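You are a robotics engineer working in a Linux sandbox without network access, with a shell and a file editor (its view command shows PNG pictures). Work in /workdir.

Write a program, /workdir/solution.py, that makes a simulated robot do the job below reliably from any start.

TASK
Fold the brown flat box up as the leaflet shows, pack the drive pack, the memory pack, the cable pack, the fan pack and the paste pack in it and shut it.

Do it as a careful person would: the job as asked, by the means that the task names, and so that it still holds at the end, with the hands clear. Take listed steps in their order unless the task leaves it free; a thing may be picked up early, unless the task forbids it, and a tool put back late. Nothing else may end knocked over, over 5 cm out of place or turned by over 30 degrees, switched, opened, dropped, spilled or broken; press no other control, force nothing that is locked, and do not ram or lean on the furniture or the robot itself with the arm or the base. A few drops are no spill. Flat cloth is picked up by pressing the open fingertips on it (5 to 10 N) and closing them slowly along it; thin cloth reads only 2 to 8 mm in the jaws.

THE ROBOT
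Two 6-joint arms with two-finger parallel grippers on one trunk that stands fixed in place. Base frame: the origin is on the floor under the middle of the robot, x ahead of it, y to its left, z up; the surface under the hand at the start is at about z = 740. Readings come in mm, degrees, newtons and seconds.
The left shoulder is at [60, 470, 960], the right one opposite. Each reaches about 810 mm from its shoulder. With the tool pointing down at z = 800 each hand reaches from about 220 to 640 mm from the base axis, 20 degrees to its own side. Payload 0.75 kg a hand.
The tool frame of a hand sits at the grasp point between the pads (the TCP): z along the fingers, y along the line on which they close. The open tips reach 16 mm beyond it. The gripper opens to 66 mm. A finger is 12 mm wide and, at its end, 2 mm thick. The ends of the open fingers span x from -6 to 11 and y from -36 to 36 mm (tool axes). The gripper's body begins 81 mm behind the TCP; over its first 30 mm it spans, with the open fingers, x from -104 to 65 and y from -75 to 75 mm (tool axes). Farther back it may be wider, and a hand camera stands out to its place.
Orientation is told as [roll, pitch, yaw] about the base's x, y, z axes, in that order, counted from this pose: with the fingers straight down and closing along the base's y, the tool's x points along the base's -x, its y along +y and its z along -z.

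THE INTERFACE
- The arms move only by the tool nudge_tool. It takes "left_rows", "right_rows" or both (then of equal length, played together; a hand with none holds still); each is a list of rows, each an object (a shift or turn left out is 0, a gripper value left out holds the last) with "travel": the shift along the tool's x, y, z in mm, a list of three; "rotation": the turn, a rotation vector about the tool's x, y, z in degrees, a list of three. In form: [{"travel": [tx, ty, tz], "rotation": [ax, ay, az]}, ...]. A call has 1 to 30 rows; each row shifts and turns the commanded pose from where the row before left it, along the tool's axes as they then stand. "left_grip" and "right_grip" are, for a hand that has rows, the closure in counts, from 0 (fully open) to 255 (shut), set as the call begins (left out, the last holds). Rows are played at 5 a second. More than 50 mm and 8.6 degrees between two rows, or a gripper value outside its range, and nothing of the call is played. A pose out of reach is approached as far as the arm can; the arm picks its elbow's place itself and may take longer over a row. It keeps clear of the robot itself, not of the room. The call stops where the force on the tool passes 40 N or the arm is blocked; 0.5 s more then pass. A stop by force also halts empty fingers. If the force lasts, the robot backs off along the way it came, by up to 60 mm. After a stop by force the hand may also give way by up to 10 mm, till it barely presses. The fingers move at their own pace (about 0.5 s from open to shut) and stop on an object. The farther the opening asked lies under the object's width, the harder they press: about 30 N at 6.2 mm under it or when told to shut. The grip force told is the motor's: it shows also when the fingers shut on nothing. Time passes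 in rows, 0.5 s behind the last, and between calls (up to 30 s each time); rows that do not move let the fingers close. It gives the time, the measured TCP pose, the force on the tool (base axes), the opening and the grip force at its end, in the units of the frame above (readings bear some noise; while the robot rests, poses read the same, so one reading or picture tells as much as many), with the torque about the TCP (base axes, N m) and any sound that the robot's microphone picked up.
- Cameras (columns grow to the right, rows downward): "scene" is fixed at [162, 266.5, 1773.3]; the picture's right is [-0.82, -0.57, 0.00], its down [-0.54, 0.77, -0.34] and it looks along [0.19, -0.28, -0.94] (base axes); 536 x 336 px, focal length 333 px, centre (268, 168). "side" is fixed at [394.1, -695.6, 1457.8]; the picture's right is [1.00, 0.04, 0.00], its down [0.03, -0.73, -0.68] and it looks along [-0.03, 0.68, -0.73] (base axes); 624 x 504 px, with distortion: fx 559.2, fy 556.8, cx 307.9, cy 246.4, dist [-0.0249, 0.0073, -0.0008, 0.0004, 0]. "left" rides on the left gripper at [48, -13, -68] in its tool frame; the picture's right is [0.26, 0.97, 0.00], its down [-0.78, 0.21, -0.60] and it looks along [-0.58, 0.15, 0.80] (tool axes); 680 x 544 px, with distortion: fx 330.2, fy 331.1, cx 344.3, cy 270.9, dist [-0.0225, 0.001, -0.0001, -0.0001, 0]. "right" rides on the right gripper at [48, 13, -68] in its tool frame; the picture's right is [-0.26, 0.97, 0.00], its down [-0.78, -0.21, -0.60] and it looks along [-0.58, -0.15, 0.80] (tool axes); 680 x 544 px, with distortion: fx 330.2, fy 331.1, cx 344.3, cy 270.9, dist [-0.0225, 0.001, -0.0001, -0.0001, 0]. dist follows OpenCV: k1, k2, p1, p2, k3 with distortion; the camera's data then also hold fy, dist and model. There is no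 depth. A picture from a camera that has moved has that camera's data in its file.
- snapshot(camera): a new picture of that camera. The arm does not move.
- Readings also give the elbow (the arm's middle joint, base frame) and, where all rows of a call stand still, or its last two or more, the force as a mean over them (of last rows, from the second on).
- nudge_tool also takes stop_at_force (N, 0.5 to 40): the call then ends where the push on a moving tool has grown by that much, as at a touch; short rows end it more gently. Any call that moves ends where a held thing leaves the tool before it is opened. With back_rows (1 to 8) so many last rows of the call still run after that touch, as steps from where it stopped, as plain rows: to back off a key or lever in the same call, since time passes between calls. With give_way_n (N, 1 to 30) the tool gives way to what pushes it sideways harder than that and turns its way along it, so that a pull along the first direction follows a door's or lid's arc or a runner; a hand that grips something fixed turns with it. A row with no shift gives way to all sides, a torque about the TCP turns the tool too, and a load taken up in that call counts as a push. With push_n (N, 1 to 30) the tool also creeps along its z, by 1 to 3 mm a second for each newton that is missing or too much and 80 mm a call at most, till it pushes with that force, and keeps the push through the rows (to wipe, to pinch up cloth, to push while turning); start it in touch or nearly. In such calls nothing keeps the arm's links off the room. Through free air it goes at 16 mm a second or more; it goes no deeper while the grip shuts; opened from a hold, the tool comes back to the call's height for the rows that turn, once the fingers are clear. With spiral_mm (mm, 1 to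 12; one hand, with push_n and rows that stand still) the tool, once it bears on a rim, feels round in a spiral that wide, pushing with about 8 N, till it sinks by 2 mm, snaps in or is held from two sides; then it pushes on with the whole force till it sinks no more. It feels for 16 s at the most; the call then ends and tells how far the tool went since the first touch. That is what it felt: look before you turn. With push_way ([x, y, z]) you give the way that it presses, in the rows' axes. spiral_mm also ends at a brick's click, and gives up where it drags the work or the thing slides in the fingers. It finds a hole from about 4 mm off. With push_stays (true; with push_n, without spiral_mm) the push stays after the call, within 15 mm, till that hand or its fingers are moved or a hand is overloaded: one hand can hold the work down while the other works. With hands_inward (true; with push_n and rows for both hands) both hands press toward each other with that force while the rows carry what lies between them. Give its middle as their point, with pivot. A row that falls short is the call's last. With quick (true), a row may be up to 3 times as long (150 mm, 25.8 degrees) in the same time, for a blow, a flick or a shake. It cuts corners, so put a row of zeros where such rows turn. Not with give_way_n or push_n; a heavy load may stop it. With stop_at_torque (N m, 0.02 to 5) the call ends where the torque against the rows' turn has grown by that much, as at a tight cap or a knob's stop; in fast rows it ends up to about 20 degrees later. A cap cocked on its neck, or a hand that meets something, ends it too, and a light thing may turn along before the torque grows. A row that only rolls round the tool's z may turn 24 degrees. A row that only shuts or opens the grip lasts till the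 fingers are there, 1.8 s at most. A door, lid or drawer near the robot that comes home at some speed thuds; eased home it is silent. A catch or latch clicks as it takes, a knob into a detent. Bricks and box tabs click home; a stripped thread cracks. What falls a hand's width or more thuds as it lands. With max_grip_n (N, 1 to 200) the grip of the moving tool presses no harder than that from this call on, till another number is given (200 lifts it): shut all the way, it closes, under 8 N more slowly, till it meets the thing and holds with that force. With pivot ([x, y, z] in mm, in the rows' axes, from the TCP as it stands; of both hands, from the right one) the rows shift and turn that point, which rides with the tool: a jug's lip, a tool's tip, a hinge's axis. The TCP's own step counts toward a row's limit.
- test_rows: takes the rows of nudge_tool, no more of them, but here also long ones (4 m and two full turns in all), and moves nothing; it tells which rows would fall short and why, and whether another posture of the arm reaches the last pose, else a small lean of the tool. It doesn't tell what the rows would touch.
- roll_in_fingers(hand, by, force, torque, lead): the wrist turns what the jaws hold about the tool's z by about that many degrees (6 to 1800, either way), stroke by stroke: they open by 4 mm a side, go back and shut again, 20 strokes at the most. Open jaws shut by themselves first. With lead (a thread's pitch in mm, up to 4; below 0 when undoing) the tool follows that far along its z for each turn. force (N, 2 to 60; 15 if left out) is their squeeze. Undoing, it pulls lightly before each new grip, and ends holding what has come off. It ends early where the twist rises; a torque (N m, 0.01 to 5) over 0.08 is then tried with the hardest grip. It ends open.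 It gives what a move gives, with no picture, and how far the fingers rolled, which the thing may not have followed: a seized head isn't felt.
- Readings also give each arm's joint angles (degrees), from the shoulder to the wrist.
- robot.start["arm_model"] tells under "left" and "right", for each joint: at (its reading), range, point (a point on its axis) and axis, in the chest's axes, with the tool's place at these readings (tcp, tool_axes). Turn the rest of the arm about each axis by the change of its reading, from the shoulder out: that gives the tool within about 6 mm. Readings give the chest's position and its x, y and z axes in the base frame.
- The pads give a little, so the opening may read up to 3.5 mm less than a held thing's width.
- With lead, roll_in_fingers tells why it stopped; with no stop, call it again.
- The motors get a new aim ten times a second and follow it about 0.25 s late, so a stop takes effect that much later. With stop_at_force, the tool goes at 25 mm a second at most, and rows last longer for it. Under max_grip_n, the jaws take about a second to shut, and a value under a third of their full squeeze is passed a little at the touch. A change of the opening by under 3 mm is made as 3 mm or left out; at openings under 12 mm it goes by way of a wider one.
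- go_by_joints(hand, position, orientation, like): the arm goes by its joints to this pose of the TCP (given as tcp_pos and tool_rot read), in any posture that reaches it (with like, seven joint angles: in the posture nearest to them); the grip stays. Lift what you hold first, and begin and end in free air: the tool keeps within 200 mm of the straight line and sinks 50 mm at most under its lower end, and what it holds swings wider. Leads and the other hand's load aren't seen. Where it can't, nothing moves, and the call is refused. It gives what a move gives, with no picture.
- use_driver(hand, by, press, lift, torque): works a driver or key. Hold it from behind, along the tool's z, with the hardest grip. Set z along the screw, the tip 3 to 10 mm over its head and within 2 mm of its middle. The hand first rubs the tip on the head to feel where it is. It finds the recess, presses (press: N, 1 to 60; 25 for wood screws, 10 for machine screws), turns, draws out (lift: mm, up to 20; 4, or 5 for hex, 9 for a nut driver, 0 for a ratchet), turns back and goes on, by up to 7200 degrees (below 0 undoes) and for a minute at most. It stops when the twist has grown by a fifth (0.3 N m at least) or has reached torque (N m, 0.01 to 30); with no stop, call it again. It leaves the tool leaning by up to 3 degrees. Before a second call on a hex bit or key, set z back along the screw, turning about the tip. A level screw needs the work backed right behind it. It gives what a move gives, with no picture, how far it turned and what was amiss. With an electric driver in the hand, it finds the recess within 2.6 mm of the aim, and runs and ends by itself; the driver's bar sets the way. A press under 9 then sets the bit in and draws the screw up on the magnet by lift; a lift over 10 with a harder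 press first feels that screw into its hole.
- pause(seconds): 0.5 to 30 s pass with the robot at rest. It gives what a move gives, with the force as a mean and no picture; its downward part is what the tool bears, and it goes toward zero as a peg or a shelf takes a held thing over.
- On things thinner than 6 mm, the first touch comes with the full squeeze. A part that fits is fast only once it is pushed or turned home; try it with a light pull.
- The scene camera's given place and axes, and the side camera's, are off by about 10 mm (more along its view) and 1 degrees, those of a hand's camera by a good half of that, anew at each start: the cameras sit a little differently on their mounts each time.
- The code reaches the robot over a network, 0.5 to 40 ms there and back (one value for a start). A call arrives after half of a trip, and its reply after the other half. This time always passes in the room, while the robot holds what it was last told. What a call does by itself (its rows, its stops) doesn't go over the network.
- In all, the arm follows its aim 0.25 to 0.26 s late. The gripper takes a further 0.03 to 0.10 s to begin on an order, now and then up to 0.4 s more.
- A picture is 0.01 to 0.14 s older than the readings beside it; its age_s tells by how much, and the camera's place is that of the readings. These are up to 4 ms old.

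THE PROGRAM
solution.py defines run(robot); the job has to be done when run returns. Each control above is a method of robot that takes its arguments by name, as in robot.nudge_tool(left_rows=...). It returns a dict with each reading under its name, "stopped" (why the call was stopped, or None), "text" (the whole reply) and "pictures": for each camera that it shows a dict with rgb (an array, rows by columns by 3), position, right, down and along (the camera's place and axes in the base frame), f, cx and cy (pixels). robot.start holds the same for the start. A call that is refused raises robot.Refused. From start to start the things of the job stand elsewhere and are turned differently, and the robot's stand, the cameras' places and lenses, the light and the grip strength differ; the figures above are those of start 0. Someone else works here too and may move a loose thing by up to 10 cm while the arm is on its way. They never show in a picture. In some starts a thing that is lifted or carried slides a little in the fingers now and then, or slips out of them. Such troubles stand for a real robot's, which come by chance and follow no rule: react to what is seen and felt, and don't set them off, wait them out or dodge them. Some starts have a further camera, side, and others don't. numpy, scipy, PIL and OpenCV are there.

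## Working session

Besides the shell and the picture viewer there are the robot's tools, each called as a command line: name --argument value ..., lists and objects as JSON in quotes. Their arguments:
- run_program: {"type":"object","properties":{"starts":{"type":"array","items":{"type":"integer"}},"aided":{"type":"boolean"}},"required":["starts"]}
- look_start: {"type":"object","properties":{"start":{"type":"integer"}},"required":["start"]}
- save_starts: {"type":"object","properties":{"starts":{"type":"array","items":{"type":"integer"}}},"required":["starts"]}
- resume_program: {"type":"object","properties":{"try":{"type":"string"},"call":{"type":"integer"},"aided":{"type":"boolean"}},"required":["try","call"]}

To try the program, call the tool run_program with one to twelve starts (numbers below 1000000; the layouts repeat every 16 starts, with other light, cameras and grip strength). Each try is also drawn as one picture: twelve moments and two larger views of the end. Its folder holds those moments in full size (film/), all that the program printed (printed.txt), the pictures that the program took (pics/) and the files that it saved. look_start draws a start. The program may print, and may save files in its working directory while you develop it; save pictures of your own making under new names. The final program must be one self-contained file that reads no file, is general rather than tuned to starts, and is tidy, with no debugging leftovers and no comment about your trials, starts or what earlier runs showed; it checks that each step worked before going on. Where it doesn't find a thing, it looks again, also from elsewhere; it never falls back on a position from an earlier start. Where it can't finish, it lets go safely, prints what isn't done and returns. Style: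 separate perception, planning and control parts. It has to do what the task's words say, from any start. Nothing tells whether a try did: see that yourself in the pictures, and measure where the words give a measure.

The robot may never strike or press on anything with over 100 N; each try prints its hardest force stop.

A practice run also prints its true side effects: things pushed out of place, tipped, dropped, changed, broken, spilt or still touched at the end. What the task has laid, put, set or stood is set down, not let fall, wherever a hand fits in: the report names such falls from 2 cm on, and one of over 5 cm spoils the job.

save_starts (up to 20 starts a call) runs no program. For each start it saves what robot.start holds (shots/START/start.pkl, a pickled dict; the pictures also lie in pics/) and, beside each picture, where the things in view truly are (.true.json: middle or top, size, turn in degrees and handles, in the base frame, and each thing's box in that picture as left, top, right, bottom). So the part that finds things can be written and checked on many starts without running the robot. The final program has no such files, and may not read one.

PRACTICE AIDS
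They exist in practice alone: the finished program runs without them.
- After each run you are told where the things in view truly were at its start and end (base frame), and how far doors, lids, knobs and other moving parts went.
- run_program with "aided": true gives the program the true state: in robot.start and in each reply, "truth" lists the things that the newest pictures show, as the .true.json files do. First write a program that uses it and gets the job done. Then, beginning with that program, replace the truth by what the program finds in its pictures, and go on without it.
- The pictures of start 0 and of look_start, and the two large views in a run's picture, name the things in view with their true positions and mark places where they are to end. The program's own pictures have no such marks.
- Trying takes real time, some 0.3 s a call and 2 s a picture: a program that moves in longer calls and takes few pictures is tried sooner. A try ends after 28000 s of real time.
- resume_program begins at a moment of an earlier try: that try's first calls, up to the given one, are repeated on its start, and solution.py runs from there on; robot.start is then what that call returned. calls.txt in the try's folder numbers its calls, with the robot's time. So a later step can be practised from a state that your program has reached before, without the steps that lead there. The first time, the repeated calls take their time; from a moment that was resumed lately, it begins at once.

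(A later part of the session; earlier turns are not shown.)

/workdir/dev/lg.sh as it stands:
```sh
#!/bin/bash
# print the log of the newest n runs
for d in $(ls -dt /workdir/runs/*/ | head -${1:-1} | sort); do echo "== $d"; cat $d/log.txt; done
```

```bash
cd /workdir; dev/lg.sh 3 | cut -c1-220 | grep -v -E 'est-true|^CK|holding' | head -330
```

```text
== /workdir/runs/054_start1/
find drive 0.7 [426. 347. 110.]
find memory 0.7 [291. 335.   0.]
find cable 0.8 [ 480. -328.   40.]
find fan 0.8 [ 432. -484.   20.]
find paste 0.7 [573. 389.  80.]
      est cal [411.7 -65.8 -11.8] 
[25] cal (411, -69, 741, -12, 0) 
leaflet [ 656. -184.    6.] bare 12321
see drive 0.9 [426.  342.7 106.5] true [428.0, 339.0, 748.0] -74.0 tilt 0
pick drive left lean 0 40.0
   gripped 44.3 15.6 inhand [ 3. -5.  8.] tilt 0
see drive 0.9 [416.7 427.   82.4] true [420.0, 422.0, 748.0] -98.0 tilt 0
see memory 0.9 [289.5 332.5  -3.5] true [293.0, 329.0, 748.0] -3.0 tilt 0
see memory 0.9 [290.4 331.4  -2.5] true [293.0, 329.0, 748.0] -3.0 tilt 0
pick memory left lean 0 38.7
   gripped 38.4 15.1 inhand [ 6. -3. 12.] tilt 0
see memory 0.9 [296.4 376.   67.5] true [298.0, 372.0, 748.0] -113.0 tilt 0
see cable 0.9 [ 482.9 -327.5   39.5] true [481.0, -332.0, 749.0] -141.0 tilt 0
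pick cable right lean 0 40.0
   gripped 40.4 15.3 inhand [ 2. -3. 13.] tilt 0
see cable 0.9 [ 521.  -399.9   98.2] true [520.0, -402.0, 749.0] -82.0 tilt 0
[82] t=113 SURVEY true [411. -69. -12.] was [-1.8  4.6 -0.3] fit [-0.7  1.9  0.3]  | unseen []
>> bending the sides worth 6.3
left room 11.3 pen 11.7 hold None 18.1 7.3
[95] pushed tip(r261,-0° y-57) F14,15 w66/0 | (411, -69, 741, -12, 0) 
[96] tipped tip(r276,41° y-58) F20,4 w66/0 | (439, -76, 810, -12, 42) bwall=14 fwall=2 -side=12 +side=42
[97] tipped tip(r260,15° y-58) F6,5 w66/0 | (416, -71, 768, -12, 15) bwall=3 fwall=2 -side=4 +bear=1 +side=15
[98] out tip(r271,0° y-57) F-1,3 w66/0 | (413, -70, 746, -12, 3) fwall=1 -side=1 +bear=1 +side=3
[100] again tip(r253,40° y-62) F7,-2 w66/0 | (444, -79, 814, -11, 45) bwall=15 fwall=2 -side=6 +bear=1 +side=45
[101] pinched tip(r151,96° y-59) F-14,-1 w2/33 | (439, -76, 810, -12, 42) bwall=14 fwall=3 -side=16 +bear=1 +side=42
[106] down tip(r20,85° y-61) F7,2 w2/33 | (410, -69, 743, -12, 1) bwall=2 -side=88 lid=-1 +bear=1 +side=23
[113] t=163 SURVEY true [410. -68. -12.] was [-0.5  2.  -0.2] fit [0.8 2.7 0.2] side-=46 back=1 lid=-1 | unseen ['side+']
>> raising side+ worth 15.6
right room 20.0 pen 7.1 hold None 20.0 11.5
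[123] over tip(r35,135° y-28) F13,1 w66/0 | (410, -68, 741, -12, 0) bwall=1 -side=46 +bear=-7 +fear=-7 +side=138
[131] t=195 SURVEY true [411. -69. -12.] was [ 1.3  4.1 -0.1] fit [0.3 3.  0.1] side-=46 | unseen ['side+']
>> raising side- worth 14.8
left room 20.0 pen 8.2 hold None 20.0 11.5
[142] over tip(r36,138° y-60) F13,11 w66/0 | (411, -69, 741, -12, 0) bwall=1 -bear=-16 -fear=-16 -side=142 +bear=-1 +side=80
[150] t=230 SURVEY true [411. -69. -12.] was [-0.5  1.8 -0. ] fit [1.3 2.3 0.1] back ear-=-3 front ear-=-3 side-=82 lid=-1 | unseen []
>> move for folding front ear+ [412.3 -66.7 -11.9] -> [418. -45.   7.] None
carry right side- [412.3 -66.7 -11.9] -> [418. -45.   7.] 20.0 3.5
[162] t=244 SURVEY true [419. -53.   4.] was [-0.8  6.3  1.6] fit [1.1 1.1 0.6] front ear-=-3 back ear-=-3 side-=82 back=1 lid=-2 | unseen []
>> folding front ear+ worth 28.0
right room 20.0 pen 1.5 hold side+ 14.6 5.1
[172] ear tip(r45,132° y-17) F5,7 w0/26 | (422, -55, 741, 5, 0) bwall=2 -side=82 +bear=-1 +fear=146 +wing=1 +side=87
[181] t=278 SURVEY true [422. -55.   5.] was [-2.6  5.5 -0.2] fit [0.9 2.5 0.2] front ear-=-3 back ear-=-3 side-=82 lid=-2 back=2 | unseen ['front ear+']
>> folding front ear- worth 30.0
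right room 20.0 pen 1.4 hold side- 15.3 3.9
[192] ear tip(r44,146° y16) F6,-5 w0/23 | (424, -56, 741, 5, 0) bwall=2 -bear=-3 -fear=153 -side=87 +fear=85
[201] t=309 SURVEY true [424. -56.   5.] was [-2.1  2.8  0. ] fit [ 0.9  2.9 -0.1] back ear-=-3 front ear-=89 side-=83 back=2 lid=-2 | unseen []
>> folding back ear+ worth 24.3
left room 20.0 pen 6.3 hold side+ 14.9 4.3
[211] ear tip(r42,151° y12) F8,6 w0/26 | (427, -56, 741, 5, 0) bwall=1 -fear=89 +bear=159 +fear=85 +wing=1 +side=86
[220] t=341 SURVEY true [428. -55.   5.] was [-9.9  3.5 -1.9] fit [ 0.7  2.2 -0.2] back ear-=-3 front ear-=89 side-=82 back=1 lid=-2 | unseen ['back ear+']
>> folding back ear- worth 24.6
left room 18.2 pen 6.3 hold side- 17.1 4.3
[231] ear tip(r41,156° y-15) F9,-6 w0/25 | (430, -56, 742, 4, 0) bwall=1 -bear=162 -fear=89 -side=86 +bear=93
[240] t=371 SURVEY true [429. -58.   4.] was [-0.3  5.1  0.3] fit [0.9 2.8 0.3] front ear-=89 back ear-=95 side-=83 back=1 lid=-2 | unseen []
>> rolling the front wall worth 35.6
right room 20.0 pen 1.2 hold side- 18.3 1.5
[250] lifted tip(r138,2° y29) F0,3 w0/26 | (427, -56, 763, 4, 11) bwall=2 -bear=95 -fear=89 -side=77 +fear=84
[251] under tip(r107,3° y28) F5,4 w0/26 | (427, -54, 763, 5, 11) bwall=2 -bear=95 -fear=89 -side=77 +fear=84
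[253] down tip(r104,15° y29) F5,-4 w0/26 | (426, -51, 742, 5, 0) bwall=2 fwall=12 innerwall=8 -bear=95 -fear=89 -side=88 +fear=84 walltop=9
[254] up tip(r86,86° y20) F4,1 w0/26 | (427, -50, 741, 6, 0) bwall=2 fwall=80 innerwall=6 -bear=95 -fear=89 -side=88 +fear=87 +side=80 walltop=12
[255] roll tip(r32,111° y20) F7,4 w25/0 | (427, -50, 741, 6, 0) bwall=2 fwall=90 innerwall=9 -bear=95 -fear=90 -side=88 +fear=92 +side=80 walltop=16
[256] roll tip(r34,148° y19) F3,9 w50/2 | (428, -47, 741, 7, 0) bwall=2 fwall=91 innerwall=15 -bear=95 -fear=96 -side=88 +fear=97 +side=80 walltop=43
[257] roll tip(r32,-179° y19) F0,10 w51/2 | (428, -47, 741, 7, 0) bwall=2 fwall=90 innerwall=63 -bear=95 -fear=90 -side=88 +fear=94 +side=81 walltop=34
[258] roll tip(r31,-157° y19) F3,15 w39/2 | (428, -47, 741, 7, 0) bwall=2 fwall=90 innerwall=92 -bear=95 -fear=90 -side=87 +fear=92 +side=82 walltop=29
[259] roll tip(r32,-144° y19) F1,14 w32/2 | (428, -47, 741, 7, 0) bwall=2 fwall=90 innerwall=100 -bear=95 -fear=90 -side=87 +fear=91 +side=84 walltop=34
  !! 260 ['stopped in row 7 (right hand): the held thing left the tool; the commanded pose is now the measured one']
[261] low tip(r15,179° y19) F2,1 w27/2 | (427, -51, 741, 5, 0) bwall=2 fwall=89 innerwall=114 -bear=95 -fear=90 -side=88 +fear=90 +side=86 walltop=42
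[264] shut tip(r14,155° y18) F-8,-14 w23/30 | (426, -54, 746, 4, 2) bwall=2 fwall=90 innerwall=126 -bear=95 -fear=90 -side=89 +fear=90 +side=87 walltop=34
[266] dragged tip(r13,177° y19) F-2,13 w23/8 | (425, -55, 741, 3, 0) bwall=2 fwall=90 innerwall=125 -bear=95 -fear=90 -side=88 +fear=90 +side=87 walltop=34
  !! 268 ['stopped in row 2 (right hand): the held thing left the tool; the commanded pose is now the measured one']
[269] over tip(r38,113° y14) F-7,-22 w26/31 | (423, -61, 767, 3, 12) bwall=7 fwall=90 innerwall=128 -bear=95 -fear=90 -side=92 +fear=90 +side=87 walltop=28
[271] pressed tip(r27,119° y14) F-0,2 w25/28 | (423, -62, 759, 2, 8) bwall=5 fwall=90 innerwall=128 -bear=95 -fear=90 -side=92 +fear=90 +side=88 walltop=29
  !! 276 ['stopped in row 3 (right hand): the force on the tool passed its limit at 40 N (the readings are from after the stop); the commanded pose is now the measured one']
ine 1877, in survey
    arms.travel({hand: viewing_pose(Space(scene), hand, target) for hand in HANDS}, openings=dict.fromkeys(HANDS, WIDEST))
    ~~~~~~~~~~~^^^^^^^^^^^^^^^^^^^^^^^^^^^^^^^^^^^^^^^^^^^^^^^^^^^^^^^^^^^^^^^^^^^^^^^^^^^^^^^^^^^^^^^^^^^^^^^^^^^^^^^^^^^
  File "solution.py", line 1779, in travel
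    self.move(paths, 42.0, {hand: NO_FORCE for hand in paths}, free=True, **options)
    ~~~~~~~~~^^^^^^^^^^^^^^^^^^^^^^^^^^^^^^^^^^^^^^^^^^^^^^^^^^^^^^^^^^^^^^^^^^^^^^^
  File "solution.py", line 1752, in move
    self.play(aims, **options)
    ~~~~~~~~~^^^^^^^^^^^^^^^^^
  File "solution.py", line 1725, in play
    raise Failed(f"the arms were stopped ({stopped or 'out of reach'})")
<run_path>.Failed: the arms were stopped (stopped in row 3 (right hand): the force on the tool passed its limit at 40 N (the readings are from after the stop); the commanded pose is now the measured one)

== /workdir/runs/054_start3/
find drive 0.5 [531. 281.  60.]
find memory 0.8 [324. 287.  90.]
find cable 0.8 [ 495. -412.   90.]
find fan 0.8 [ 387. -439.   30.]
find paste 0.7 [348. 371. 100.]
      est cal [397.3  33.8 180.2] 
[25] cal (399, 32, 741, 180, 0) 
leaflet [676.  12.   0.] bare 12673
>> move for bending the sides [397.3  33.8 180.2] -> [418.  45. 194.] None
see drive 0.9 [534.4 288.9  59.5] true [537.0, 287.0, 748.0] -121.0 tilt 0
pick drive left lean 0 40.0
   gripped 44.5 13.3 inhand [ 0. -0. 10.] tilt 0
see drive 0.9 [519.3 351.2  74.9] true [523.0, 349.0, 748.0] -105.0 tilt 0
see memory 0.9 [325.5 288.5  89.5] true [330.0, 287.0, 748.0] -91.0 tilt 0
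pick memory left lean 0 40.0
   gripped 38.4 14.6 inhand [-0. -1. 12.] tilt 0
see memory 0.9 [320.1 451.5  85.1] true [324.0, 450.0, 748.0] -95.0 tilt 0
slide left [397.3  33.8 180.2] -> [418.  45. 194.] 20.0
[66] t=112 SURVEY true [ 413.   38. -180.] was [ 3.1  2.8 14.2] fit [-1.1  2.1  0.6]  | unseen []
>> move for bending the sides [ 411.9   40.1 -179.4] -> [418.  45. 194.] -8.6
slide left [ 411.9   40.1 -179.4] -> [418.  45. 194.] 20.0
[77] t=147 SURVEY true [ 419.   36. -179.] was [-7.9  1.9 10.3] fit [-1.2  2.3 -0.2]  | unseen []
>> bending the sides worth -2.9
right room 7.1 pen 7.8 hold None 2.5 4.7
[93] pushed tip(r255,-1° y25) F12,3 w66/0 | (420, 35, 741, -179, 0) 
[94] tipped tip(r275,41° y27) F14,0 w66/0 | (450, 37, 811, 180, 43) bwall=14 fwall=2 -side=43 +side=8
[95] tipped tip(r258,16° y28) F5,5 w66/0 | (426, 37, 770, -180, 16) bwall=4 fwall=2 -bear=1 -side=16 +side=3
[96] out tip(r268,0° y29) F-1,2 w66/0 | (422, 37, 747, -180, 3) fwall=1 -bear=1 -side=3 +side=1
[98] again tip(r253,41° y28) F7,-3 w66/0 | (454, 38, 815, 180, 46) bwall=16 fwall=2 -bear=1 -side=46 +side=6
[99] pinched tip(r156,96° y27) F-8,1 w2/24 | (450, 37, 811, 180, 43) bwall=15 fwall=2 -bear=1 -side=43 +side=14
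[104] down tip(r21,87° y28) F5,3 w2/25 | (424, 35, 741, -180, 0) bwall=2 fwall=1 -bear=1 -side=23 +side=88
[111] t=200 SURVEY true [423.  37. 180.] was [-3.9  1.   1. ] fit [-0.6  1.3 -0.2] back=1 side+=46 lid=-2 | unseen ['side-']
>> move for raising side- [422.4  38.3 179.8] -> [400.  45. 180.] 0.5
slide left [422.4  38.3 179.8] -> [400.  45. 180.] 20.0
[122] t=218 SURVEY true [ 398.   46. -180.] was [-1.1  1.  -0.5] fit [-1.   1.6  0.6] back=2 lid=-2 side+=46 | unseen []
>> raising side- worth 13.1
left room 18.3 pen 8.2 hold None 20.0 11.5
[132] over tip(r36,135° y62) F13,2 w66/1 | (397, 46, 741, -179, 0) bwall=1 -bear=-9 -fear=-9 -side=139 +side=46
[140] t=251 SURVEY true [ 397.   46. -179.] was [ 0.2  2.2 -0.3] fit [-0.7  1.9 -0.2] lid=-1 side+=46 | unseen ['side-']
>> move for raising side+ [ 396.3   47.9 -179.2] -> [418.  45. 187.] None
carry left side- [ 396.3   47.9 -179.2] -> [418.  45. 187.] 20.0 8.7
[153] t=280 SURVEY true [ 418.   43. -173.] was [-0.7  2.4 -0.1] fit [-0.5  2.4 -0. ] side+=46 back=1 lid=-2 | unseen []
>> raising side+ worth 13.7
right room 18.9 pen 8.2 hold None 20.0 11.5
[163] over tip(r36,131° y55) F14,18 w66/1 | (420, 45, 741, -172, 0) bwall=1 -bear=-1 -side=81 +bear=-2 +side=133
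[171] t=317 SURVEY true [ 419.   46. -172.] was [-1.2 -0.2 -0.9] fit [-0.5  1.3  0.3] back ear+=-1 side+=77 back=1 lid=-2 | unseen []
>> move for folding front ear+ [ 418.5   47.3 -171.7] -> [418.  45. 173.] 13.2
carry left side+ [ 418.5   47.3 -171.7] -> [418.  45. 173.] 20.0 10.1
[184] t=330 SURVEY true [417.  46. 174.] was [-1.2 -1.5 -0.3] fit [-1.2  1.7  0.5] back ear+=-1 side+=77 lid=-2 back=1 | unseen []
>> folding front ear+ worth 24.5
left room 20.0 pen 1.4 hold side+ 9.8 3.9
[196] ear tip(r46,140° y-13) F5,-5 w0/18 | (416, 44, 741, 174, 0) bwall=1 -side=80 +bear=-1 +fear=149 +side=87
[205] t=364 SURVEY true [416.  46. 174.] was [-1.6 -0.3  0.4] fit [-1.4  2.4  0.1] back ear+=-1 front ear+=87 side+=78 lid=-2 back=2 | unseen []
>> folding front ear- worth 28.7
left room 20.0 pen 1.3 hold side- 13.9 3.9
[218] ear tip(r37,129° y11) F5,9 w0/18 | (414, 44, 741, 174, 0) bwall=2 -bear=-1 -fear=147 -wing=1 -side=86 +fear=87
[227] t=401 SURVEY true [416.  46. 174.] was [-1.4  1.6  0.2] fit [-1.6  1.7  0.2] front ear+=87 back ear+=-1 side+=77 back=1 lid=-2 | unseen ['front ear-']
>> move for folding back ear+ [414.4  47.7 174.2] -> [418.  45. 180.] 9.0
carry left side- [414.4  47.7 174.2] -> [418.  45. 180.] 19.9 9.7
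[243] t=419 SURVEY true [417.  46. 180.] was [-0.4 -2.9  0.2] fit [-1.9  2.2  0.1] front ear+=87 back ear+=-1 side+=77 back=1 lid=-2 | unseen []
>> folding back ear+ worth 20.0
right room 20.0 pen 6.6 hold side+ 9.8 3.1
[254] ear tip(r41,161° y19) F-9,7 w0/20 | (418, 47, 741, -180, 0) bwall=2 lid=-2 +bear=168 +fear=87 +side=86
[263] t=452 SURVEY true [ 417.   47. -180.] was [ 0.4 -0.1  0.5] fit [-1.3  2.4  0.4] front ear+=87 back ear+=98 back=1 side+=78 lid=-2 | unseen []
>> folding back ear- worth 24.4
right room 20.0 pen 6.6 hold side- 14.1 3.1
[275] ear tip(r43,145° y-17) F6,6 w0/19 | (419, 47, 741, -180, 0) bwall=1 -bear=155 -fear=78 -wing=1 -side=87 +bear=98
[284] t=486 SURVEY true [ 418.   47. -179.] was [-1.1  2.8 -0.5] fit [-1.6  2.1 -0.1] front ear+=87 back ear+=98 side+=78 back=1 lid=-2 | unseen ['back ear-']
>> rolling the front wall worth 27.8
left room 20.0 pen 1.2 hold side+ 10.6 1.5
[291] lifted tip(r136,3° y-32) F2,4 w0/19 | (413, 47, 762, -179, 10) bwall=2 -fear=78 +bear=98 +fear=87 +side=77
[292] under tip(r114,3° y-32) F6,4 w0/20 | (414, 42, 761, 179, 10) bwall=3 fwall=1 -fear=78 +bear=98 +fear=87 +side=77
[294] down tip(r111,18° y-33) F6,-5 w0/19 | (416, 40, 741, 178, 0) bwall=2 fwall=12 innerwall=9 -fear=78 +bear=98 +fear=87 +side=88 walltop=10
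[295] up tip(r91,86° y-19) F6,2 w0/19 | (417, 40, 741, 178, 0) bwall=2 fwall=79 innerwall=6 -fear=87 -side=78 +bear=98 +fear=89 +side=88 walltop=18
[296] roll tip(r37,115° y-18) F4,6 w25/0 | (417, 41, 741, 178, 0) bwall=2 fwall=90 innerwall=9 -fear=94 -side=78 +bear=98 +fear=90 +side=88 walltop=24
[297] roll tip(r37,144° y-17) F3,9 w51/3 | (418, 39, 741, 177, 0) bwall=2 fwall=90 innerwall=26 -fear=96 -side=78 +bear=98 +fear=92 +side=88 walltop=34
[298] roll tip(r34,179° y-17) F2,9 w51/2 | (418, 39, 741, 177, 0) bwall=2 fwall=90 innerwall=70 -fear=93 -side=80 +bear=98 +fear=90 +side=88 walltop=26
  !! 299 ['stopped in row 6 (left hand): the held thing left the tool; the commanded pose is now the measured one']
[300] roll tip(r31,-158° y-19) F3,7 w39/1 | (419, 38, 741, 177, 0) bwall=2 fwall=90 innerwall=94 -fear=91 -side=82 +bear=98 +fear=90 +side=88 walltop=24
[301] roll tip(r29,-145° y-19) F5,10 w32/2 | (419, 38, 741, 177, 0) bwall=2 fwall=89 innerwall=103 -fear=90 -side=83 +bear=98 +fear=90 +side=87 walltop=27
[302] low tip(r19,123° y-23) F0,15 w29/5 | (419, 38, 741, 177, 0) bwall=2 fwall=89 innerwall=112 -fear=90 -side=86 +bear=98 +fear=90 +side=87 walltop=40
[304] shut tip(r12,96° y-21) F0,-2 w8/24 | (418, 42, 742, 178, 0) bwall=2 fwall=90 innerwall=122 -fear=90 -side=88 +bear=98 +fear=90 +side=88 walltop=57
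[306] dragged tip(r3,123° y-20) F-5,9 w9/6 | (417, 43, 741, 179, 0) bwall=2 fwall=90 innerwall=120 -fear=90 -side=88 +bear=98 +fear=90 +side=88 walltop=60
[308] over tip(r71,97° y-24) F0,-5 w26/0 | (418, 45, 741, 180, 0) bwall=1 fwall=52 innerwall=69 -fear=85 -side=81 +bear=98 +fear=87 +side=86 walltop=31
< truncated lines 179-197 >
... [ 418.   50. -179.] was [ 3.3 -1.6 -1. ] fit [-1.2  1.8 -0.2] front ear+=87 back ear+=98 inner=69 ridge=30 side+=78 back=2 front=16 lid=-2 | unseen ['side-', 'front ear-']
>> move for rolling the front wall [ 416.8   51.8 -179.2] -> [400.  45. 173.] 27.5
carry left side- [ 416.8   51.8 -179.2] -> [400.  45. 173.] 20.0 7.2
[368] t=602 SURVEY true [398.  41. 173.] was [ 2.9  5.  -0. ] fit [-1.5  1.3  0.2] front ear+=87 back ear+=98 inner=69 back=2 lid=-2 side+=78 ridge=30 front=17 | unseen []
>> rolling the front wall worth 32.5
left room 20.0 pen 0.0 hold side- 16.2 3.1
[378] lifted tip(r139,3° y11) F0,3 w0/19 | (400, 38, 764, 173, 11) bwall=2 fwall=17 innerwall=69 -bear=90 -fear=85 -side=75 +bear=98 +fear=87 walltop=30
[379] under tip(r97,5° y7) F1,4 w0/19 | (401, 38, 764, 173, 11) bwall=2 fwall=17 innerwall=69 -bear=90 -fear=85 -side=75 +bear=98 +fear=87 walltop=30
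[381] down tip(r86,26° y9) F-1,-7 w0/19 | (402, 39, 741, 173, 0) bwall=2 fwall=17 innerwall=69 -bear=90 -fear=85 -side=87 +bear=98 +fear=87 walltop=30
[382] up tip(r95,92° y11) F3,3 w0/19 | (402, 39, 741, 173, 0) bwall=2 fwall=17 innerwall=69 -bear=90 -fear=85 -side=87 +fear=87 +side=78 walltop=30
[383] roll tip(r42,125° y15) F3,3 w25/0 | (402, 39, 741, 173, 0) bwall=2 fwall=17 innerwall=69 -bear=90 -fear=85 -side=87 +fear=87 +side=78 walltop=30
[384] roll tip(r39,154° y12) F2,4 w50/0 | (402, 39, 741, 173, 0) bwall=2 fwall=7 innerwall=78 -bear=90 -fear=85 -side=87 +fear=87 +side=78 walltop=31
[385] roll tip(r35,-177° y9) F1,5 w50/0 | (402, 39, 741, 173, 0) bwall=2 innerwall=79 -bear=90 -fear=85 -side=87 +fear=87 +side=78 walltop=31
[386] roll tip(r35,-143° y10) F5,2 w39/0 | (402, 39, 741, 173, 0) bwall=2 fwall=12 innerwall=67 -bear=90 -fear=85 -side=87 +fear=87 +side=78 walltop=30
[387] roll tip(r35,-124° y9) F6,2 w32/0 | (402, 39, 741, 173, 0) bwall=2 fwall=16 innerwall=67 -bear=90 -fear=85 -side=87 +fear=87 +side=78 walltop=29
[388] low tip(r4,163° y8) F5,9 w29/1 | (402, 39, 741, 173, 0) bwall=2 fwall=1 innerwall=67 -bear=90 -fear=85 -side=87 +fear=87 +side=78 walltop=29
[390] shut tip(r8,90° y8) F-7,-6 w0/20 | (402, 38, 741, 173, 0) bwall=2 fwall=15 innerwall=67 -bear=90 -fear=85 -side=87 +fear=87 +side=78 walltop=29
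[392] dragged tip(r2,28° y8) F-2,15 w0/20 | (402, 38, 741, 173, 0) bwall=2 fwall=15 innerwall=67 -bear=90 -fear=85 -side=87 +fear=87 +side=78 walltop=29
[394] over tip(r69,89° y3) F-1,-5 w26/0 | (401, 39, 741, 173, 0) bwall=2 fwall=15 innerwall=66 -bear=90 -fear=85 -side=87 +fear=87 +side=77 walltop=29
[396] pressed tip(r30,65° y19) F2,2 w0/19 | (401, 39, 741, 173, 0) bwall=2 fwall=15 innerwall=66 -bear=90 -fear=85 -side=87 +fear=87 +side=77 walltop=29
[404] t=647 SURVEY true [401.  39. 173.] was [-5.7  4.   0.9] fit [-1.3  1.5 -0.3] front ear+=87 back ear+=98 inner=66 side+=77 lid=-2 back=2 ridge=29 front=15 | unseen ['side-', 'front ear-']
>> rolling the front wall worth 32.6
left room 20.0 pen 0.0 hold side- 16.2 3.1
[414] lifted tip(r137,4° y6) F1,3 w0/19 | (404, 38, 766, 173, 11) bwall=2 fwall=15 innerwall=66 -bear=90 -fear=85 -side=76 +bear=98 +fear=87 walltop=29
[415] under tip(r98,7° y4) F3,3 w0/19 | (405, 38, 767, 173, 12) bwall=2 fwall=15 innerwall=66 -bear=90 -fear=85 -side=75 +bear=98 +fear=87 walltop=29
[417] down tip(r87,27° y6) F-1,-5 w0/19 | (405, 38, 741, 173, 0) bwall=2 fwall=16 innerwall=66 -bear=90 -fear=85 -side=87 +bear=98 +fear=87 walltop=29
[418] up tip(r94,92° y9) F3,2 w0/18 | (405, 38, 741, 173, 0) bwall=2 fwall=16 innerwall=66 -bear=90 -fear=85 -side=87 +fear=87 +side=77 walltop=29
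[419] roll tip(r41,125° y13) F3,3 w25/0 | (405, 38, 741, 173, 0) bwall=2 fwall=16 innerwall=66 -bear=90 -fear=85 -side=87 +fear=87 +side=77 walltop=29
[420] roll tip(r38,154° y11) F2,3 w50/0 | (405, 38, 741, 173, 0) bwall=2 fwall=8 innerwall=69 -bear=90 -fear=85 -side=87 +fear=87 +side=77 walltop=29
[421] roll tip(r34,-175° y7) F3,3 w50/0 | (405, 38, 741, 173, 0) bwall=2 fwall=1 innerwall=69 -bear=90 -fear=85 -side=87 +fear=87 +side=77 walltop=29
[422] roll tip(r35,-140° y9) F4,1 w39/0 | (405, 38, 741, 173, 0) bwall=2 fwall=12 innerwall=65 -bear=90 -fear=85 -side=87 +fear=87 +side=77 walltop=29
[423] roll tip(r36,-121° y7) F6,2 w31/0 | (405, 38, 741, 173, 0) bwall=2 fwall=15 innerwall=65 -bear=90 -fear=85 -side=87 +fear=87 +side=77 walltop=29
[424] low tip(r4,163° y8) F6,9 w28/1 | (405, 38, 741, 173, 0) bwall=2 fwall=1 innerwall=65 -bear=90 -fear=85 -side=87 +fear=87 +side=77 walltop=29
[426] shut tip(r8,88° y7) F-7,-5 w0/20 | (405, 37, 741, 173, 0) bwall=2 fwall=15 innerwall=65 -bear=90 -fear=85 -side=87 +fear=87 +side=77 walltop=29
[428] dragged tip(r6,11° y9) F3,18 w0/19 | (405, 37, 741, 173, 0) bwall=2 innerwall=65 -bear=90 -fear=85 -side=87 +fear=87 +side=77 walltop=29
[430] over tip(r70,88° y5) F-1,-6 w26/0 | (405, 37, 741, 173, 0) bwall=2 fwall=14 innerwall=64 -bear=90 -fear=85 -side=86 +fear=87 +side=77 walltop=28
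[432] pressed tip(r33,69° y19) F-2,2 w0/20 | (405, 37, 741, 173, 0) bwall=2 fwall=14 innerwall=64 -bear=90 -fear=85 -side=86 +fear=87 +side=77 walltop=28
[440] t=690 SURVEY true [405.  37. 173.] was [-7.2  4.2  0.1] fit [-1.1  1.5  0.1] front ear+=87 back ear+=98 inner=64 side+=77 lid=-2 back=2 ridge=28 front=14 | unseen ['side-', 'front ear-']
>> rolling the front wall worth 31.7
left room 20.0 pen 0.0 hold side- 16.1 4.3
[450] lifted tip(r141,4° y4) F1,5 w0/18 | (404, 34, 761, 173, 10) bwall=2 fwall=14 innerwall=64 -bear=90 -fear=85 -side=76 +bear=98 +fear=87 walltop=28
[451] under tip(r100,6° y-0) F1,4 w0/17 | (404, 34, 760, 173, 10) bwall=2 fwall=14 innerwall=64 -bear=90 -fear=85 -side=76 +bear=98 +fear=87 walltop=28
[453] down tip(r87,27° y6) F-1,-6 w0/17 | (410, 36, 741, 173, 0) bwall=2 fwall=14 innerwall=64 -bear=90 -fear=85 -side=87 +bear=98 +fear=87 walltop=28
[454] up tip(r95,93° y9) F4,2 w0/17 | (410, 36, 741, 173, 0) bwall=2 fwall=14 innerwall=64 -bear=90 -fear=85 -side=87 +fear=87 +side=77 walltop=28
[455] roll tip(r41,124° y14) F3,2 w25/0 | (410, 36, 741, 173, 0) bwall=2 fwall=14 innerwall=64 -bear=90 -fear=85 -side=87 +fear=87 +side=77 walltop=28
[456] roll tip(r38,151° y11) F2,4 w50/0 | (410, 36, 741, 173, 0) bwall=2 fwall=10 innerwall=65 -bear=90 -fear=85 -side=87 +fear=86 +side=77 walltop=28
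[457] roll tip(r33,-175° y8) F3,3 w50/0 | (410, 36, 741, 173, 0) bwall=2 fwall=3 innerwall=65 -bear=90 -fear=85 -side=86 +fear=86 +side=77 walltop=28
[458] roll tip(r35,-140° y9) F4,1 w39/0 | (410, 36, 741, 173, 0) bwall=2 fwall=13 innerwall=64 -bear=90 -fear=85 -side=86 +fear=86 +side=77 walltop=28
[459] roll tip(r35,-123° y8) F6,2 w31/0 | (410, 36, 741, 173, 0) bwall=2 fwall=14 innerwall=63 -bear=90 -fear=85 -side=86 +fear=86 +side=77 walltop=28
[460] low tip(r2,150° y8) F5,7 w28/0 | (410, 36, 741, 173, 0) bwall=2 fwall=3 innerwall=63 -bear=90 -fear=85 -side=86 +fear=86 +side=77 walltop=28
[462] shut tip(r9,89° y9) F-5,-6 w0/20 | (410, 36, 741, 173, 0) bwall=2 fwall=14 innerwall=63 -bear=90 -fear=85 -side=86 +fear=86 +side=77 walltop=28
[464] dragged tip(r7,8° y14) F2,21 w0/20 | (410, 36, 741, 173, 0) bwall=2 innerwall=63 -bear=90 -fear=85 -side=87 +fear=86 +side=77 walltop=28
[466] over tip(r69,85° y9) F-1,-4 w26/0 | (413, 32, 741, 173, 0) bwall=2 fwall=13 innerwall=62 -bear=90 -fear=85 -side=86 +fear=86 +side=77 walltop=27
[468] pressed tip(r32,61° y23) F-1,3 w0/19 | (413, 32, 741, 173, 0) bwall=2 fwall=13 innerwall=62 -bear=90 -fear=85 -side=86 +fear=86 +side=77 walltop=27
[476] t=733 SURVEY true [413.  33. 173.] was [-9.8  6.9  0.7] fit [-1.6  1.2  0.6] back ear+=98 front ear+=86 inner=62 lid=-2 back=2 side+=77 ridge=27 front=13 | unseen ['side-', 'front ear-']
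GIVEN UP rolling the front wall
== /workdir/runs/054_start4/
find drive 0.7 [498. 401.  40.]
find memory 0.8 [312. 281.  60.]
find cable 0.8 [ 504. -421.   40.]
find fan 0.8 [ 399. -424.   60.]
find paste 0.8 [366. 416. 130.]
      est cal [460.6 -97.   -5.7] 
[25] cal (464, -95, 741, -5, 0) 
leaflet [656. -44. -14.] bare 12225
>> move for bending the sides [460.6 -97.   -5.7] -> [418. -45. -14.] -14.7
see memory 0.9 [312.4 276.7  59.5] true [316.0, 278.0, 748.0] -121.0 tilt 0
pick memory left lean 0 40.0
   gripped 38.7 13.5 inhand [ 1.  3. 12.] tilt 0
see memory 0.9 [320.8 501.6  97.6] true [324.0, 501.0, 748.0] -83.0 tilt 0
slide right [460.6 -97.   -5.7] -> [418. -45. -14.] 20.0
[54] t=97 SURVEY true [428. -52. -10.] was [-5.2  4.3 -3.8] fit [-2.9 -2.1 -0.3]  | unseen []
>> bending the sides worth 7.7
left room 20.0 pen 18.9 hold None 16.6 10.1
[64] pushed tip(r258,0° y1) F13,11 w66/1 | (428, -52, 742, -10, 0) 
[65] tipped tip(r278,40° y-1) F16,2 w66/1 | (456, -59, 810, -9, 42) bwall=14 fwall=1 -side=9 +side=42
[66] tipped tip(r263,16° y0) F5,6 w66/1 | (434, -55, 769, -9, 16) bwall=3 fwall=3 -side=3 +side=16
[67] out tip(r272,0° y-5) F-1,5 w66/0 | (430, -54, 746, -9, 2) fwall=1 -side=1 +side=2
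[69] again tip(r256,40° y1) F8,-4 w66/0 | (461, -62, 814, -8, 45) bwall=15 fwall=2 -side=6 +side=45
[70] pinched tip(r152,95° y5) F-12,0 w2/23 | (454, -55, 809, -11, 41) bwall=13 fwall=2 -side=15 +side=41
[75] down tip(r20,80° y5) F7,3 w2/23 | (428, -45, 741, -10, 0) bwall=2 fwall=1 -side=88 +side=23
[82] t=146 SURVEY true [431. -43.  -9.] was [ -6.6 -10.8  -1.6] fit [-2.  -2.  -0.4] side-=46 back=1 lid=-1 | unseen ['side+']
>> raising side+ worth 14.8
right room 20.0 pen 8.2 hold None 20.0 11.5
[92] over tip(r37,137° y-60) F13,2 w66/0 | (431, -44, 741, -9, 0) bwall=1 -side=46 +bear=-7 +fear=-7 +side=138
[100] t=178 SURVEY true [431. -44.  -9.] was [-1.4 -1.7 -0.5] fit [-1.2 -2.2 -0.5] side-=46 | unseen ['side+']
>> raising side- worth 16.1
left room 20.0 pen 6.0 hold None 19.6 11.5
[110] over tip(r36,136° y-1) F12,10 w66/1 | (432, -44, 741, -9, 0) bwall=1 -bear=-13 -fear=-18 -side=141 +fear=-1 +side=80
[118] t=215 SURVEY true [432. -44.  -9.] was [-2.5 -2.5 -0.5] fit [-1.  -1.6 -0.4] back ear-=-1 front ear-=-6 side-=82 lid=-1 | unseen []
>> move for folding front ear+ [431.  -45.6  -9.4] -> [418. -45.   7.] None
carry right side- [431.  -45.6  -9.4] -> [418. -45.   7.] 20.0 2.8
[130] t=228 SURVEY true [419. -46.   5.] was [-2.4  1.6  1. ] fit [-1.3 -2.7  0.3] front ear-=-6 back ear-=-1 side-=82 lid=-2 back=1 | unseen []
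>> folding front ear+ worth 27.7
right room 20.0 pen 1.4 hold side+ 12.9 3.9
[141] ear tip(r40,129° y-16) F4,4 w0/18 | (419, -47, 741, 5, 0) bwall=1 -side=82 +bear=-1 +fear=144 +wing=1 +side=86
[150] t=264 SURVEY true [419. -47.   5.] was [-2.6 -1.8  0.5] fit [-1.6 -2.3  0.3] front ear-=-6 back ear-=-1 side-=82 back=1 lid=-2 | unseen ['front ear+']
>> folding front ear- worth 31.6
right room 20.0 pen 1.4 hold side- 16.9 3.9
[160] ear tip(r33,143° y18) F3,-3 w0/18 | (420, -47, 741, 6, 0) bwall=1 -bear=-1 -fear=150 -side=87 +fear=84
[169] t=295 SURVEY true [419. -46.   6.] was [-2.3 -7.7 -0.6] fit [-1.7 -1.1 -0.5] back ear-=-1 front ear-=88 back=1 side-=82 lid=-2 | unseen []
>> folding back ear+ worth 22.8
left room 20.0 pen 6.2 hold side+ 13.3 4.3
[180] ear tip(r48,144° y16) F11,8 w0/18 | (419, -46, 741, 6, 0) bwall=1 lid=-2 +bear=150 +fear=84 +wing=1 +side=87
[189] t=328 SURVEY true [419. -46.   6.] was [-11.6  -0.4  -2.7] fit [-1.6 -1.8 -0.6] back ear-=-1 front ear-=88 side-=82 lid=-2 back=1 | unseen ['back ear+']
>> folding back ear- worth 21.6
left room 13.8 pen 7.1 hold side- 18.0 3.1
[200] ear tip(r39,159° y-16) F9,-5 w0/18 | (419, -46, 741, 5, 0) bwall=1 -bear=162 -fear=88 -side=86 +bear=87
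[209] t=361 SURVEY true [418. -47.   5.] was [-2.1  2.5  0.2] fit [-1.9 -1.3 -0. ] front ear-=88 back ear-=95 side-=82 lid=-2 back=1 | unseen []
>> rolling the front wall worth 35.8
right room 20.0 pen 1.2 hold side- 18.5 1.5
[216] lifted tip(r137,3° y25) F1,3 w0/17 | (416, -46, 764, 5, 11) bwall=2 -bear=95 -fear=88 -side=76 +fear=83
[217] under tip(r111,3° y26) F5,3 w0/17 | (416, -42, 763, 6, 11) bwall=2 -bear=95 -fear=88 -side=77 +fear=83
[219] down tip(r107,17° y25) F6,-5 w0/17 | (416, -39, 742, 7, 0) bwall=2 fwall=14 innerwall=9 -bear=95 -fear=88 -side=88 +fear=83 walltop=10
[220] up tip(r87,86° y20) F4,2 w0/17 | (416, -39, 741, 7, 0) bwall=2 fwall=84 innerwall=6 -bear=95 -fear=89 -side=87 +fear=88 +side=79 walltop=7
[221] roll tip(r31,108° y20) F6,6 w25/0 | (416, -39, 741, 7, 0) bwall=2 fwall=91 innerwall=12 -bear=95 -fear=96 -side=87 +fear=92 +side=79 walltop=16
[222] roll tip(r31,144° y16) F3,10 w51/2 | (418, -36, 741, 9, 0) bwall=2 fwall=91 innerwall=18 -bear=95 -fear=102 -side=87 +fear=97 +side=79 walltop=42
[223] roll tip(r28,-180° y17) F3,12 w51/2 | (418, -36, 741, 9, 0) bwall=2 fwall=91 innerwall=67 -bear=95 -fear=94 -side=87 +fear=94 +side=80 walltop=30
[224] roll tip(r29,-158° y18) F2,16 w40/3 | (418, -36, 741, 9, 0) bwall=2 fwall=90 innerwall=90 -bear=95 -fear=90 -side=87 +fear=92 +side=82 walltop=27
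  !! 225 ['stopped in row 5 (right hand): the held thing left the tool; the commanded pose is now the measured one']
[226] roll tip(r31,-138° y17) F-5,6 w31/1 | (418, -36, 741, 9, 0) bwall=2 fwall=89 innerwall=103 -bear=95 -fear=90 -side=87 +fear=89 +side=84 walltop=33
[227] low tip(r14,143° y17) F-3,6 w29/4 | (418, -39, 742, 8, 0) bwall=1 fwall=89 innerwall=112 -bear=95 -fear=90 -side=87 +fear=90 +side=86 walltop=43
[229] shut tip(r7,104° y18) F-4,-6 w8/24 | (418, -42, 744, 6, 2) bwall=2 fwall=90 innerwall=121 -bear=95 -fear=90 -side=88 +fear=90 +side=88 walltop=58
[231] dragged tip(r2,154° y17) F-3,13 w9/8 | (417, -44, 741, 5, 0) bwall=1 fwall=90 innerwall=120 -bear=95 -fear=90 -side=88 +fear=90 +side=88 walltop=60
[233] over tip(r69,93° y20) F-1,-6 w26/0 | (418, -44, 742, 5, 0) bwall=2 fwall=70 innerwall=73 -bear=95 -fear=89 -side=86 +fear=87 +side=82 walltop=32
[235] pressed tip(r32,86° y8) F-1,3 w0/18 | (418, -45, 741, 5, 0) bwall=1 fwall=28 innerwall=71 -bear=95 -fear=88 -side=86 +fear=84 +side=81 walltop=31
[245] t=409 SURVEY true [417. -44.   5.] was [-0.5 -3.5  0.1] fit [-0.9 -1.8  0. ] front ear-=88 back ear-=95 inner=66 ridge=29 side-=82 back=1 front=41 lid=-2 | unseen ['side+', 'front ear+']
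>> rolling the front wall worth 34.4
right room 20.0 pen 0.0 hold side- 17.1 2.7
[255] lifted tip(r138,3° y2) F1,4 w0/18 | (416, -43, 764, 5, 11) bwall=2 fwall=41 innerwall=66 -bear=95 -fear=88 -wing=1 -side=76 +fear=84 walltop=29
[256] under tip(r98,5° y2) F1,4 w0/18 | (416, -43, 764, 5, 11) bwall=2 fwall=41 innerwall=66 -bear=95 -fear=88 -wing=1 -side=76 +fear=84 walltop=29
[258] down tip(r85,25° y-1) F-0,-6 w0/18 | (418, -44, 741, 5, 0) bwall=2 fwall=41 innerwall=66 -bear=95 -fear=88 -wing=1 -side=86 +fear=84 walltop=29
[259] up tip(r93,92° y-3) F3,1 w0/18 | (418, -44, 741, 5, 0) bwall=2 fwall=41 innerwall=66 -bear=95 -fear=88 -side=86 +fear=84 +side=80 walltop=29
[260] roll tip(r40,128° y-10) F4,2 w25/0 | (418, -44, 741, 5, 0) bwall=2 fwall=41 innerwall=66 -bear=95 -fear=88 -side=86 +fear=84 +side=80 walltop=29
[261] roll tip(r42,156° y-10) F1,4 w50/0 | (418, -44, 741, 5, 0) bwall=2 fwall=16 innerwall=96 -bear=95 -fear=88 -side=86 +fear=84 +side=80 walltop=37
```

```bash
cd /workdir && for r in 035 036 037 038 039; do for d in runs/${r}*/; do echo "== $d"; grep -E 'walltop|!!' $d/log.txt | sed -E 's/ (bwall|[-+][bf]ear|[-+]side|[-+]wing|lid)=-?[0-9]+//g' | tail -12 | cut -c1-150; done; done; ls runs/039*/; grep -l -E "dragged|click" dev/x*.py
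```

```text
== runs/035_start1/
[188] down8 w8.2/28 F[-0.  2. -3.] (417, -31, 743, 0, 1) fwall=90 innerwall=110 walltop=71
[189] down20 w8.2/29 F[0. 2. 6.] (416, -32, 742, 0, 0) fwall=90 innerwall=109 walltop=71
[191] sq20 w8.4/20 F[-2.  0.  7.] (415, -32, 742, 0, 0) fwall=90 innerwall=109 walltop=71
[192] sq14 w8.6/14 F[-3.  0.  6.] (415, -32, 742, 0, 0) fwall=90 innerwall=109 walltop=71
[193] sq9 w8.7/10 F[-3. -1.  7.] (415, -32, 742, 0, 0) fwall=90 innerwall=109 walltop=71
[194] sq5 w8.9/7 F[5. 7. 8.] (415, -32, 742, 0, 0) fwall=90 innerwall=106 walltop=74
[195] w14 w13.9/0 F[-3. -1.  1.] (416, -31, 742, 1, 0) fwall=90 innerwall=105 walltop=74
[196] w20 w19.9/0 F[-0.  0. -1.] (416, -31, 743, 1, 1) fwall=90 innerwall=105 walltop=74
== runs/036_start1/
[188] down w8.2/28 F[3. 4. 2.] (416, -31, 742, 0, 1) fwall=90 innerwall=110 walltop=71
[189] sq w8.9/7 F[5. 7. 1.] (416, -32, 742, 0, 0) fwall=90 innerwall=109 walltop=71
[190] w24 w23.9/0 F[-2. -2.  0.] (417, -30, 742, 1, 0) fwall=90 innerwall=109 walltop=70
[191] up w23.9/0 F[ 2.  2. -4.] (417, -30, 742, 1, 1) fwall=90 innerwall=109 walltop=70
[197] press4 w49.9/0 F[-5. -5. 11.] (417, -30, 742, 1, 0) fwall=54 innerwall=63 walltop=50
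[198] press9 w49.9/1 F[-5. -4. 14.] (417, -30, 742, 1, 0) fwall=53 innerwall=66 walltop=50
[199] press15 w49.9/0 F[-2. -2. 18.] (417, -30, 742, 1, 0) fwall=54 innerwall=67 walltop=50
[200] press21 w49.9/0 F[ 0.  0. 23.] (417, -30, 742, 1, 0) fwall=54 innerwall=68 walltop=50
[201] off w49.9/0 F[ 1.  1. -5.] (417, -31, 742, 1, 0) fwall=51 innerwall=62 walltop=50
== runs/037_start1/
[182] roll tip(r36,147° y20) F4,8 w50/2 | (419, -26, 741, 2, 0) fwall=91 innerwall=14 walltop=43
[183] roll tip(r36,-180° y19) F1,7 w51/2 | (419, -26, 741, 2, 0) fwall=89 innerwall=15 walltop=77
  !! 184 ['stopped in row 3 (right hand): the held thing left the tool; the commanded pose is now the measured one']
[185] roll tip(r33,-156° y21) F5,7 w40/1 | (419, -26, 741, 2, 0) fwall=88 innerwall=35 walltop=85
  !! 186 ['stopped in row 4 (right hand): the held thing left the tool; the commanded pose is now the measured one']
[187] roll tip(r33,-146° y20) F5,6 w30/1 | (419, -27, 741, 2, 0) fwall=88 innerwall=39 walltop=91
[188] low tip(r23,122° y19) F3,6 w30/2 | (419, -27, 741, 2, 0) fwall=89 innerwall=60 walltop=93
[190] shut tip(r23,113° y19) F-10,-4 w14/33 | (418, -31, 742, 1, 0) fwall=89 innerwall=94 walltop=76
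[192] dragged tip(r14,137° y20) F-2,19 w16/11 | (418, -32, 742, 0, 0) fwall=89 innerwall=98 walltop=74
[194] open tip(r24,116° y20) F-3,-6 w20/2 | (416, -34, 749, 0, 4) fwall=89 innerwall=92 walltop=75
[196] dragged tip(r12,145° y21) F1,19 w17/10 | (416, -34, 742, 0, 0) fwall=89 innerwall=95 walltop=75
  !! 197 ['stopped in row 1 (right hand): the force on the tool passed its limit at 40 N (the readings are from after the stop); the commanded pose is
== runs/038_start1/
[188] low tip(r15,157° y19) F5,4 w28/1 | (419, -30, 741, 1, 0) fwall=89 innerwall=68 walltop=93
[189] up tip(r20,136° y19) F-12,-5 w28/2 | (417, -33, 747, 0, 3) fwall=89 innerwall=65 walltop=93
[191] shut tip(r20,110° y18) F-6,-7 w8/31 | (420, -30, 749, 2, 4) fwall=90 innerwall=109 walltop=71
[192] eased tip(r19,110° y20) F-7,-0 w9/14 | (419, -30, 748, 1, 3) fwall=90 innerwall=109 walltop=71
[193] drag10 tip(r10,126° y20) F-3,13 w9/15 | (418, -31, 742, 0, 0) fwall=90 innerwall=108 walltop=72
[194] drag16 tip(r10,127° y20) F-0,18 w9/14 | (418, -31, 742, 0, 0) fwall=90 innerwall=107 walltop=73
[195] drag22 tip(r9,129° y20) F-2,23 w9/15 | (418, -31, 742, 0, 0) fwall=90 innerwall=104 walltop=76
[196] rel tip(r9,134° y20) F2,1 w9/14 | (418, -32, 742, 0, 0) fwall=90 innerwall=104 walltop=77
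[197] open tip(r8,121° y17) F3,-1 w30/0 | (419, -30, 743, 1, 1) fwall=90 innerwall=102 walltop=77
[198] up tip(r24,96° y21) F-0,-4 w30/0 | (419, -30, 743, 1, 1) fwall=90 innerwall=102 walltop=77
[199] waited tip(r24,96° y20) F0,-5 w30/0 | (419, -30, 744, 1, 1) fwall=90 innerwall=102 walltop=77
== runs/039_start1/
[202] drag22 tip(r26,104° y22) F3,26 w9/19 | (418, -31, 742, 1, 0) fwall=90 innerwall=101 walltop=80
  !! 203 ['heard: click, click']
[203] drag26 tip(r25,104° y22) F-0,28 w9/19 | (418, -31, 742, 1, 0) fwall=90 innerwall=100 walltop=80
[204] rel tip(r25,105° y22) F4,16 w9/19 | (418, -31, 742, 1, 0) fwall=90 innerwall=100 walltop=80
[205] open tip(r25,104° y22) F-5,-1 w30/0 | (419, -30, 743, 1, 1) fwall=90 innerwall=100 walltop=80
[206] up tip(r77,94° y23) F-0,-4 w30/0 | (419, -30, 743, 1, 1) fwall=90 innerwall=100 walltop=80
[208] press5 tip(r56,92° y19) F-2,4 w0/25 | (419, -30, 744, 1, 1) fwall=90 innerwall=100 walltop=80
[209] press10 tip(r52,91° y18) F-1,7 w0/26 | (419, -30, 742, 1, 0) fwall=90 innerwall=100 walltop=80
[210] press16 tip(r52,91° y18) F-1,13 w0/25 | (419, -30, 742, 1, 0) fwall=90 innerwall=100 walltop=80
[211] press22 tip(r52,91° y18) F-2,19 w0/26 | (419, -30, 742, 1, 0) fwall=90 innerwall=100 walltop=80
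[212] press26 tip(r52,91° y19) F-6,26 w0/26 | (418, -30, 742, 1, 0) fwall=90 innerwall=100 walltop=80
[213] up tip(r78,94° y23) F1,-5 w0/26 | (419, -30, 743, 1, 1) fwall=90 innerwall=100 walltop=80
calls.txt
ck_above.pkl
film
film.png
log.txt
pics
printed.txt
solution.py
```

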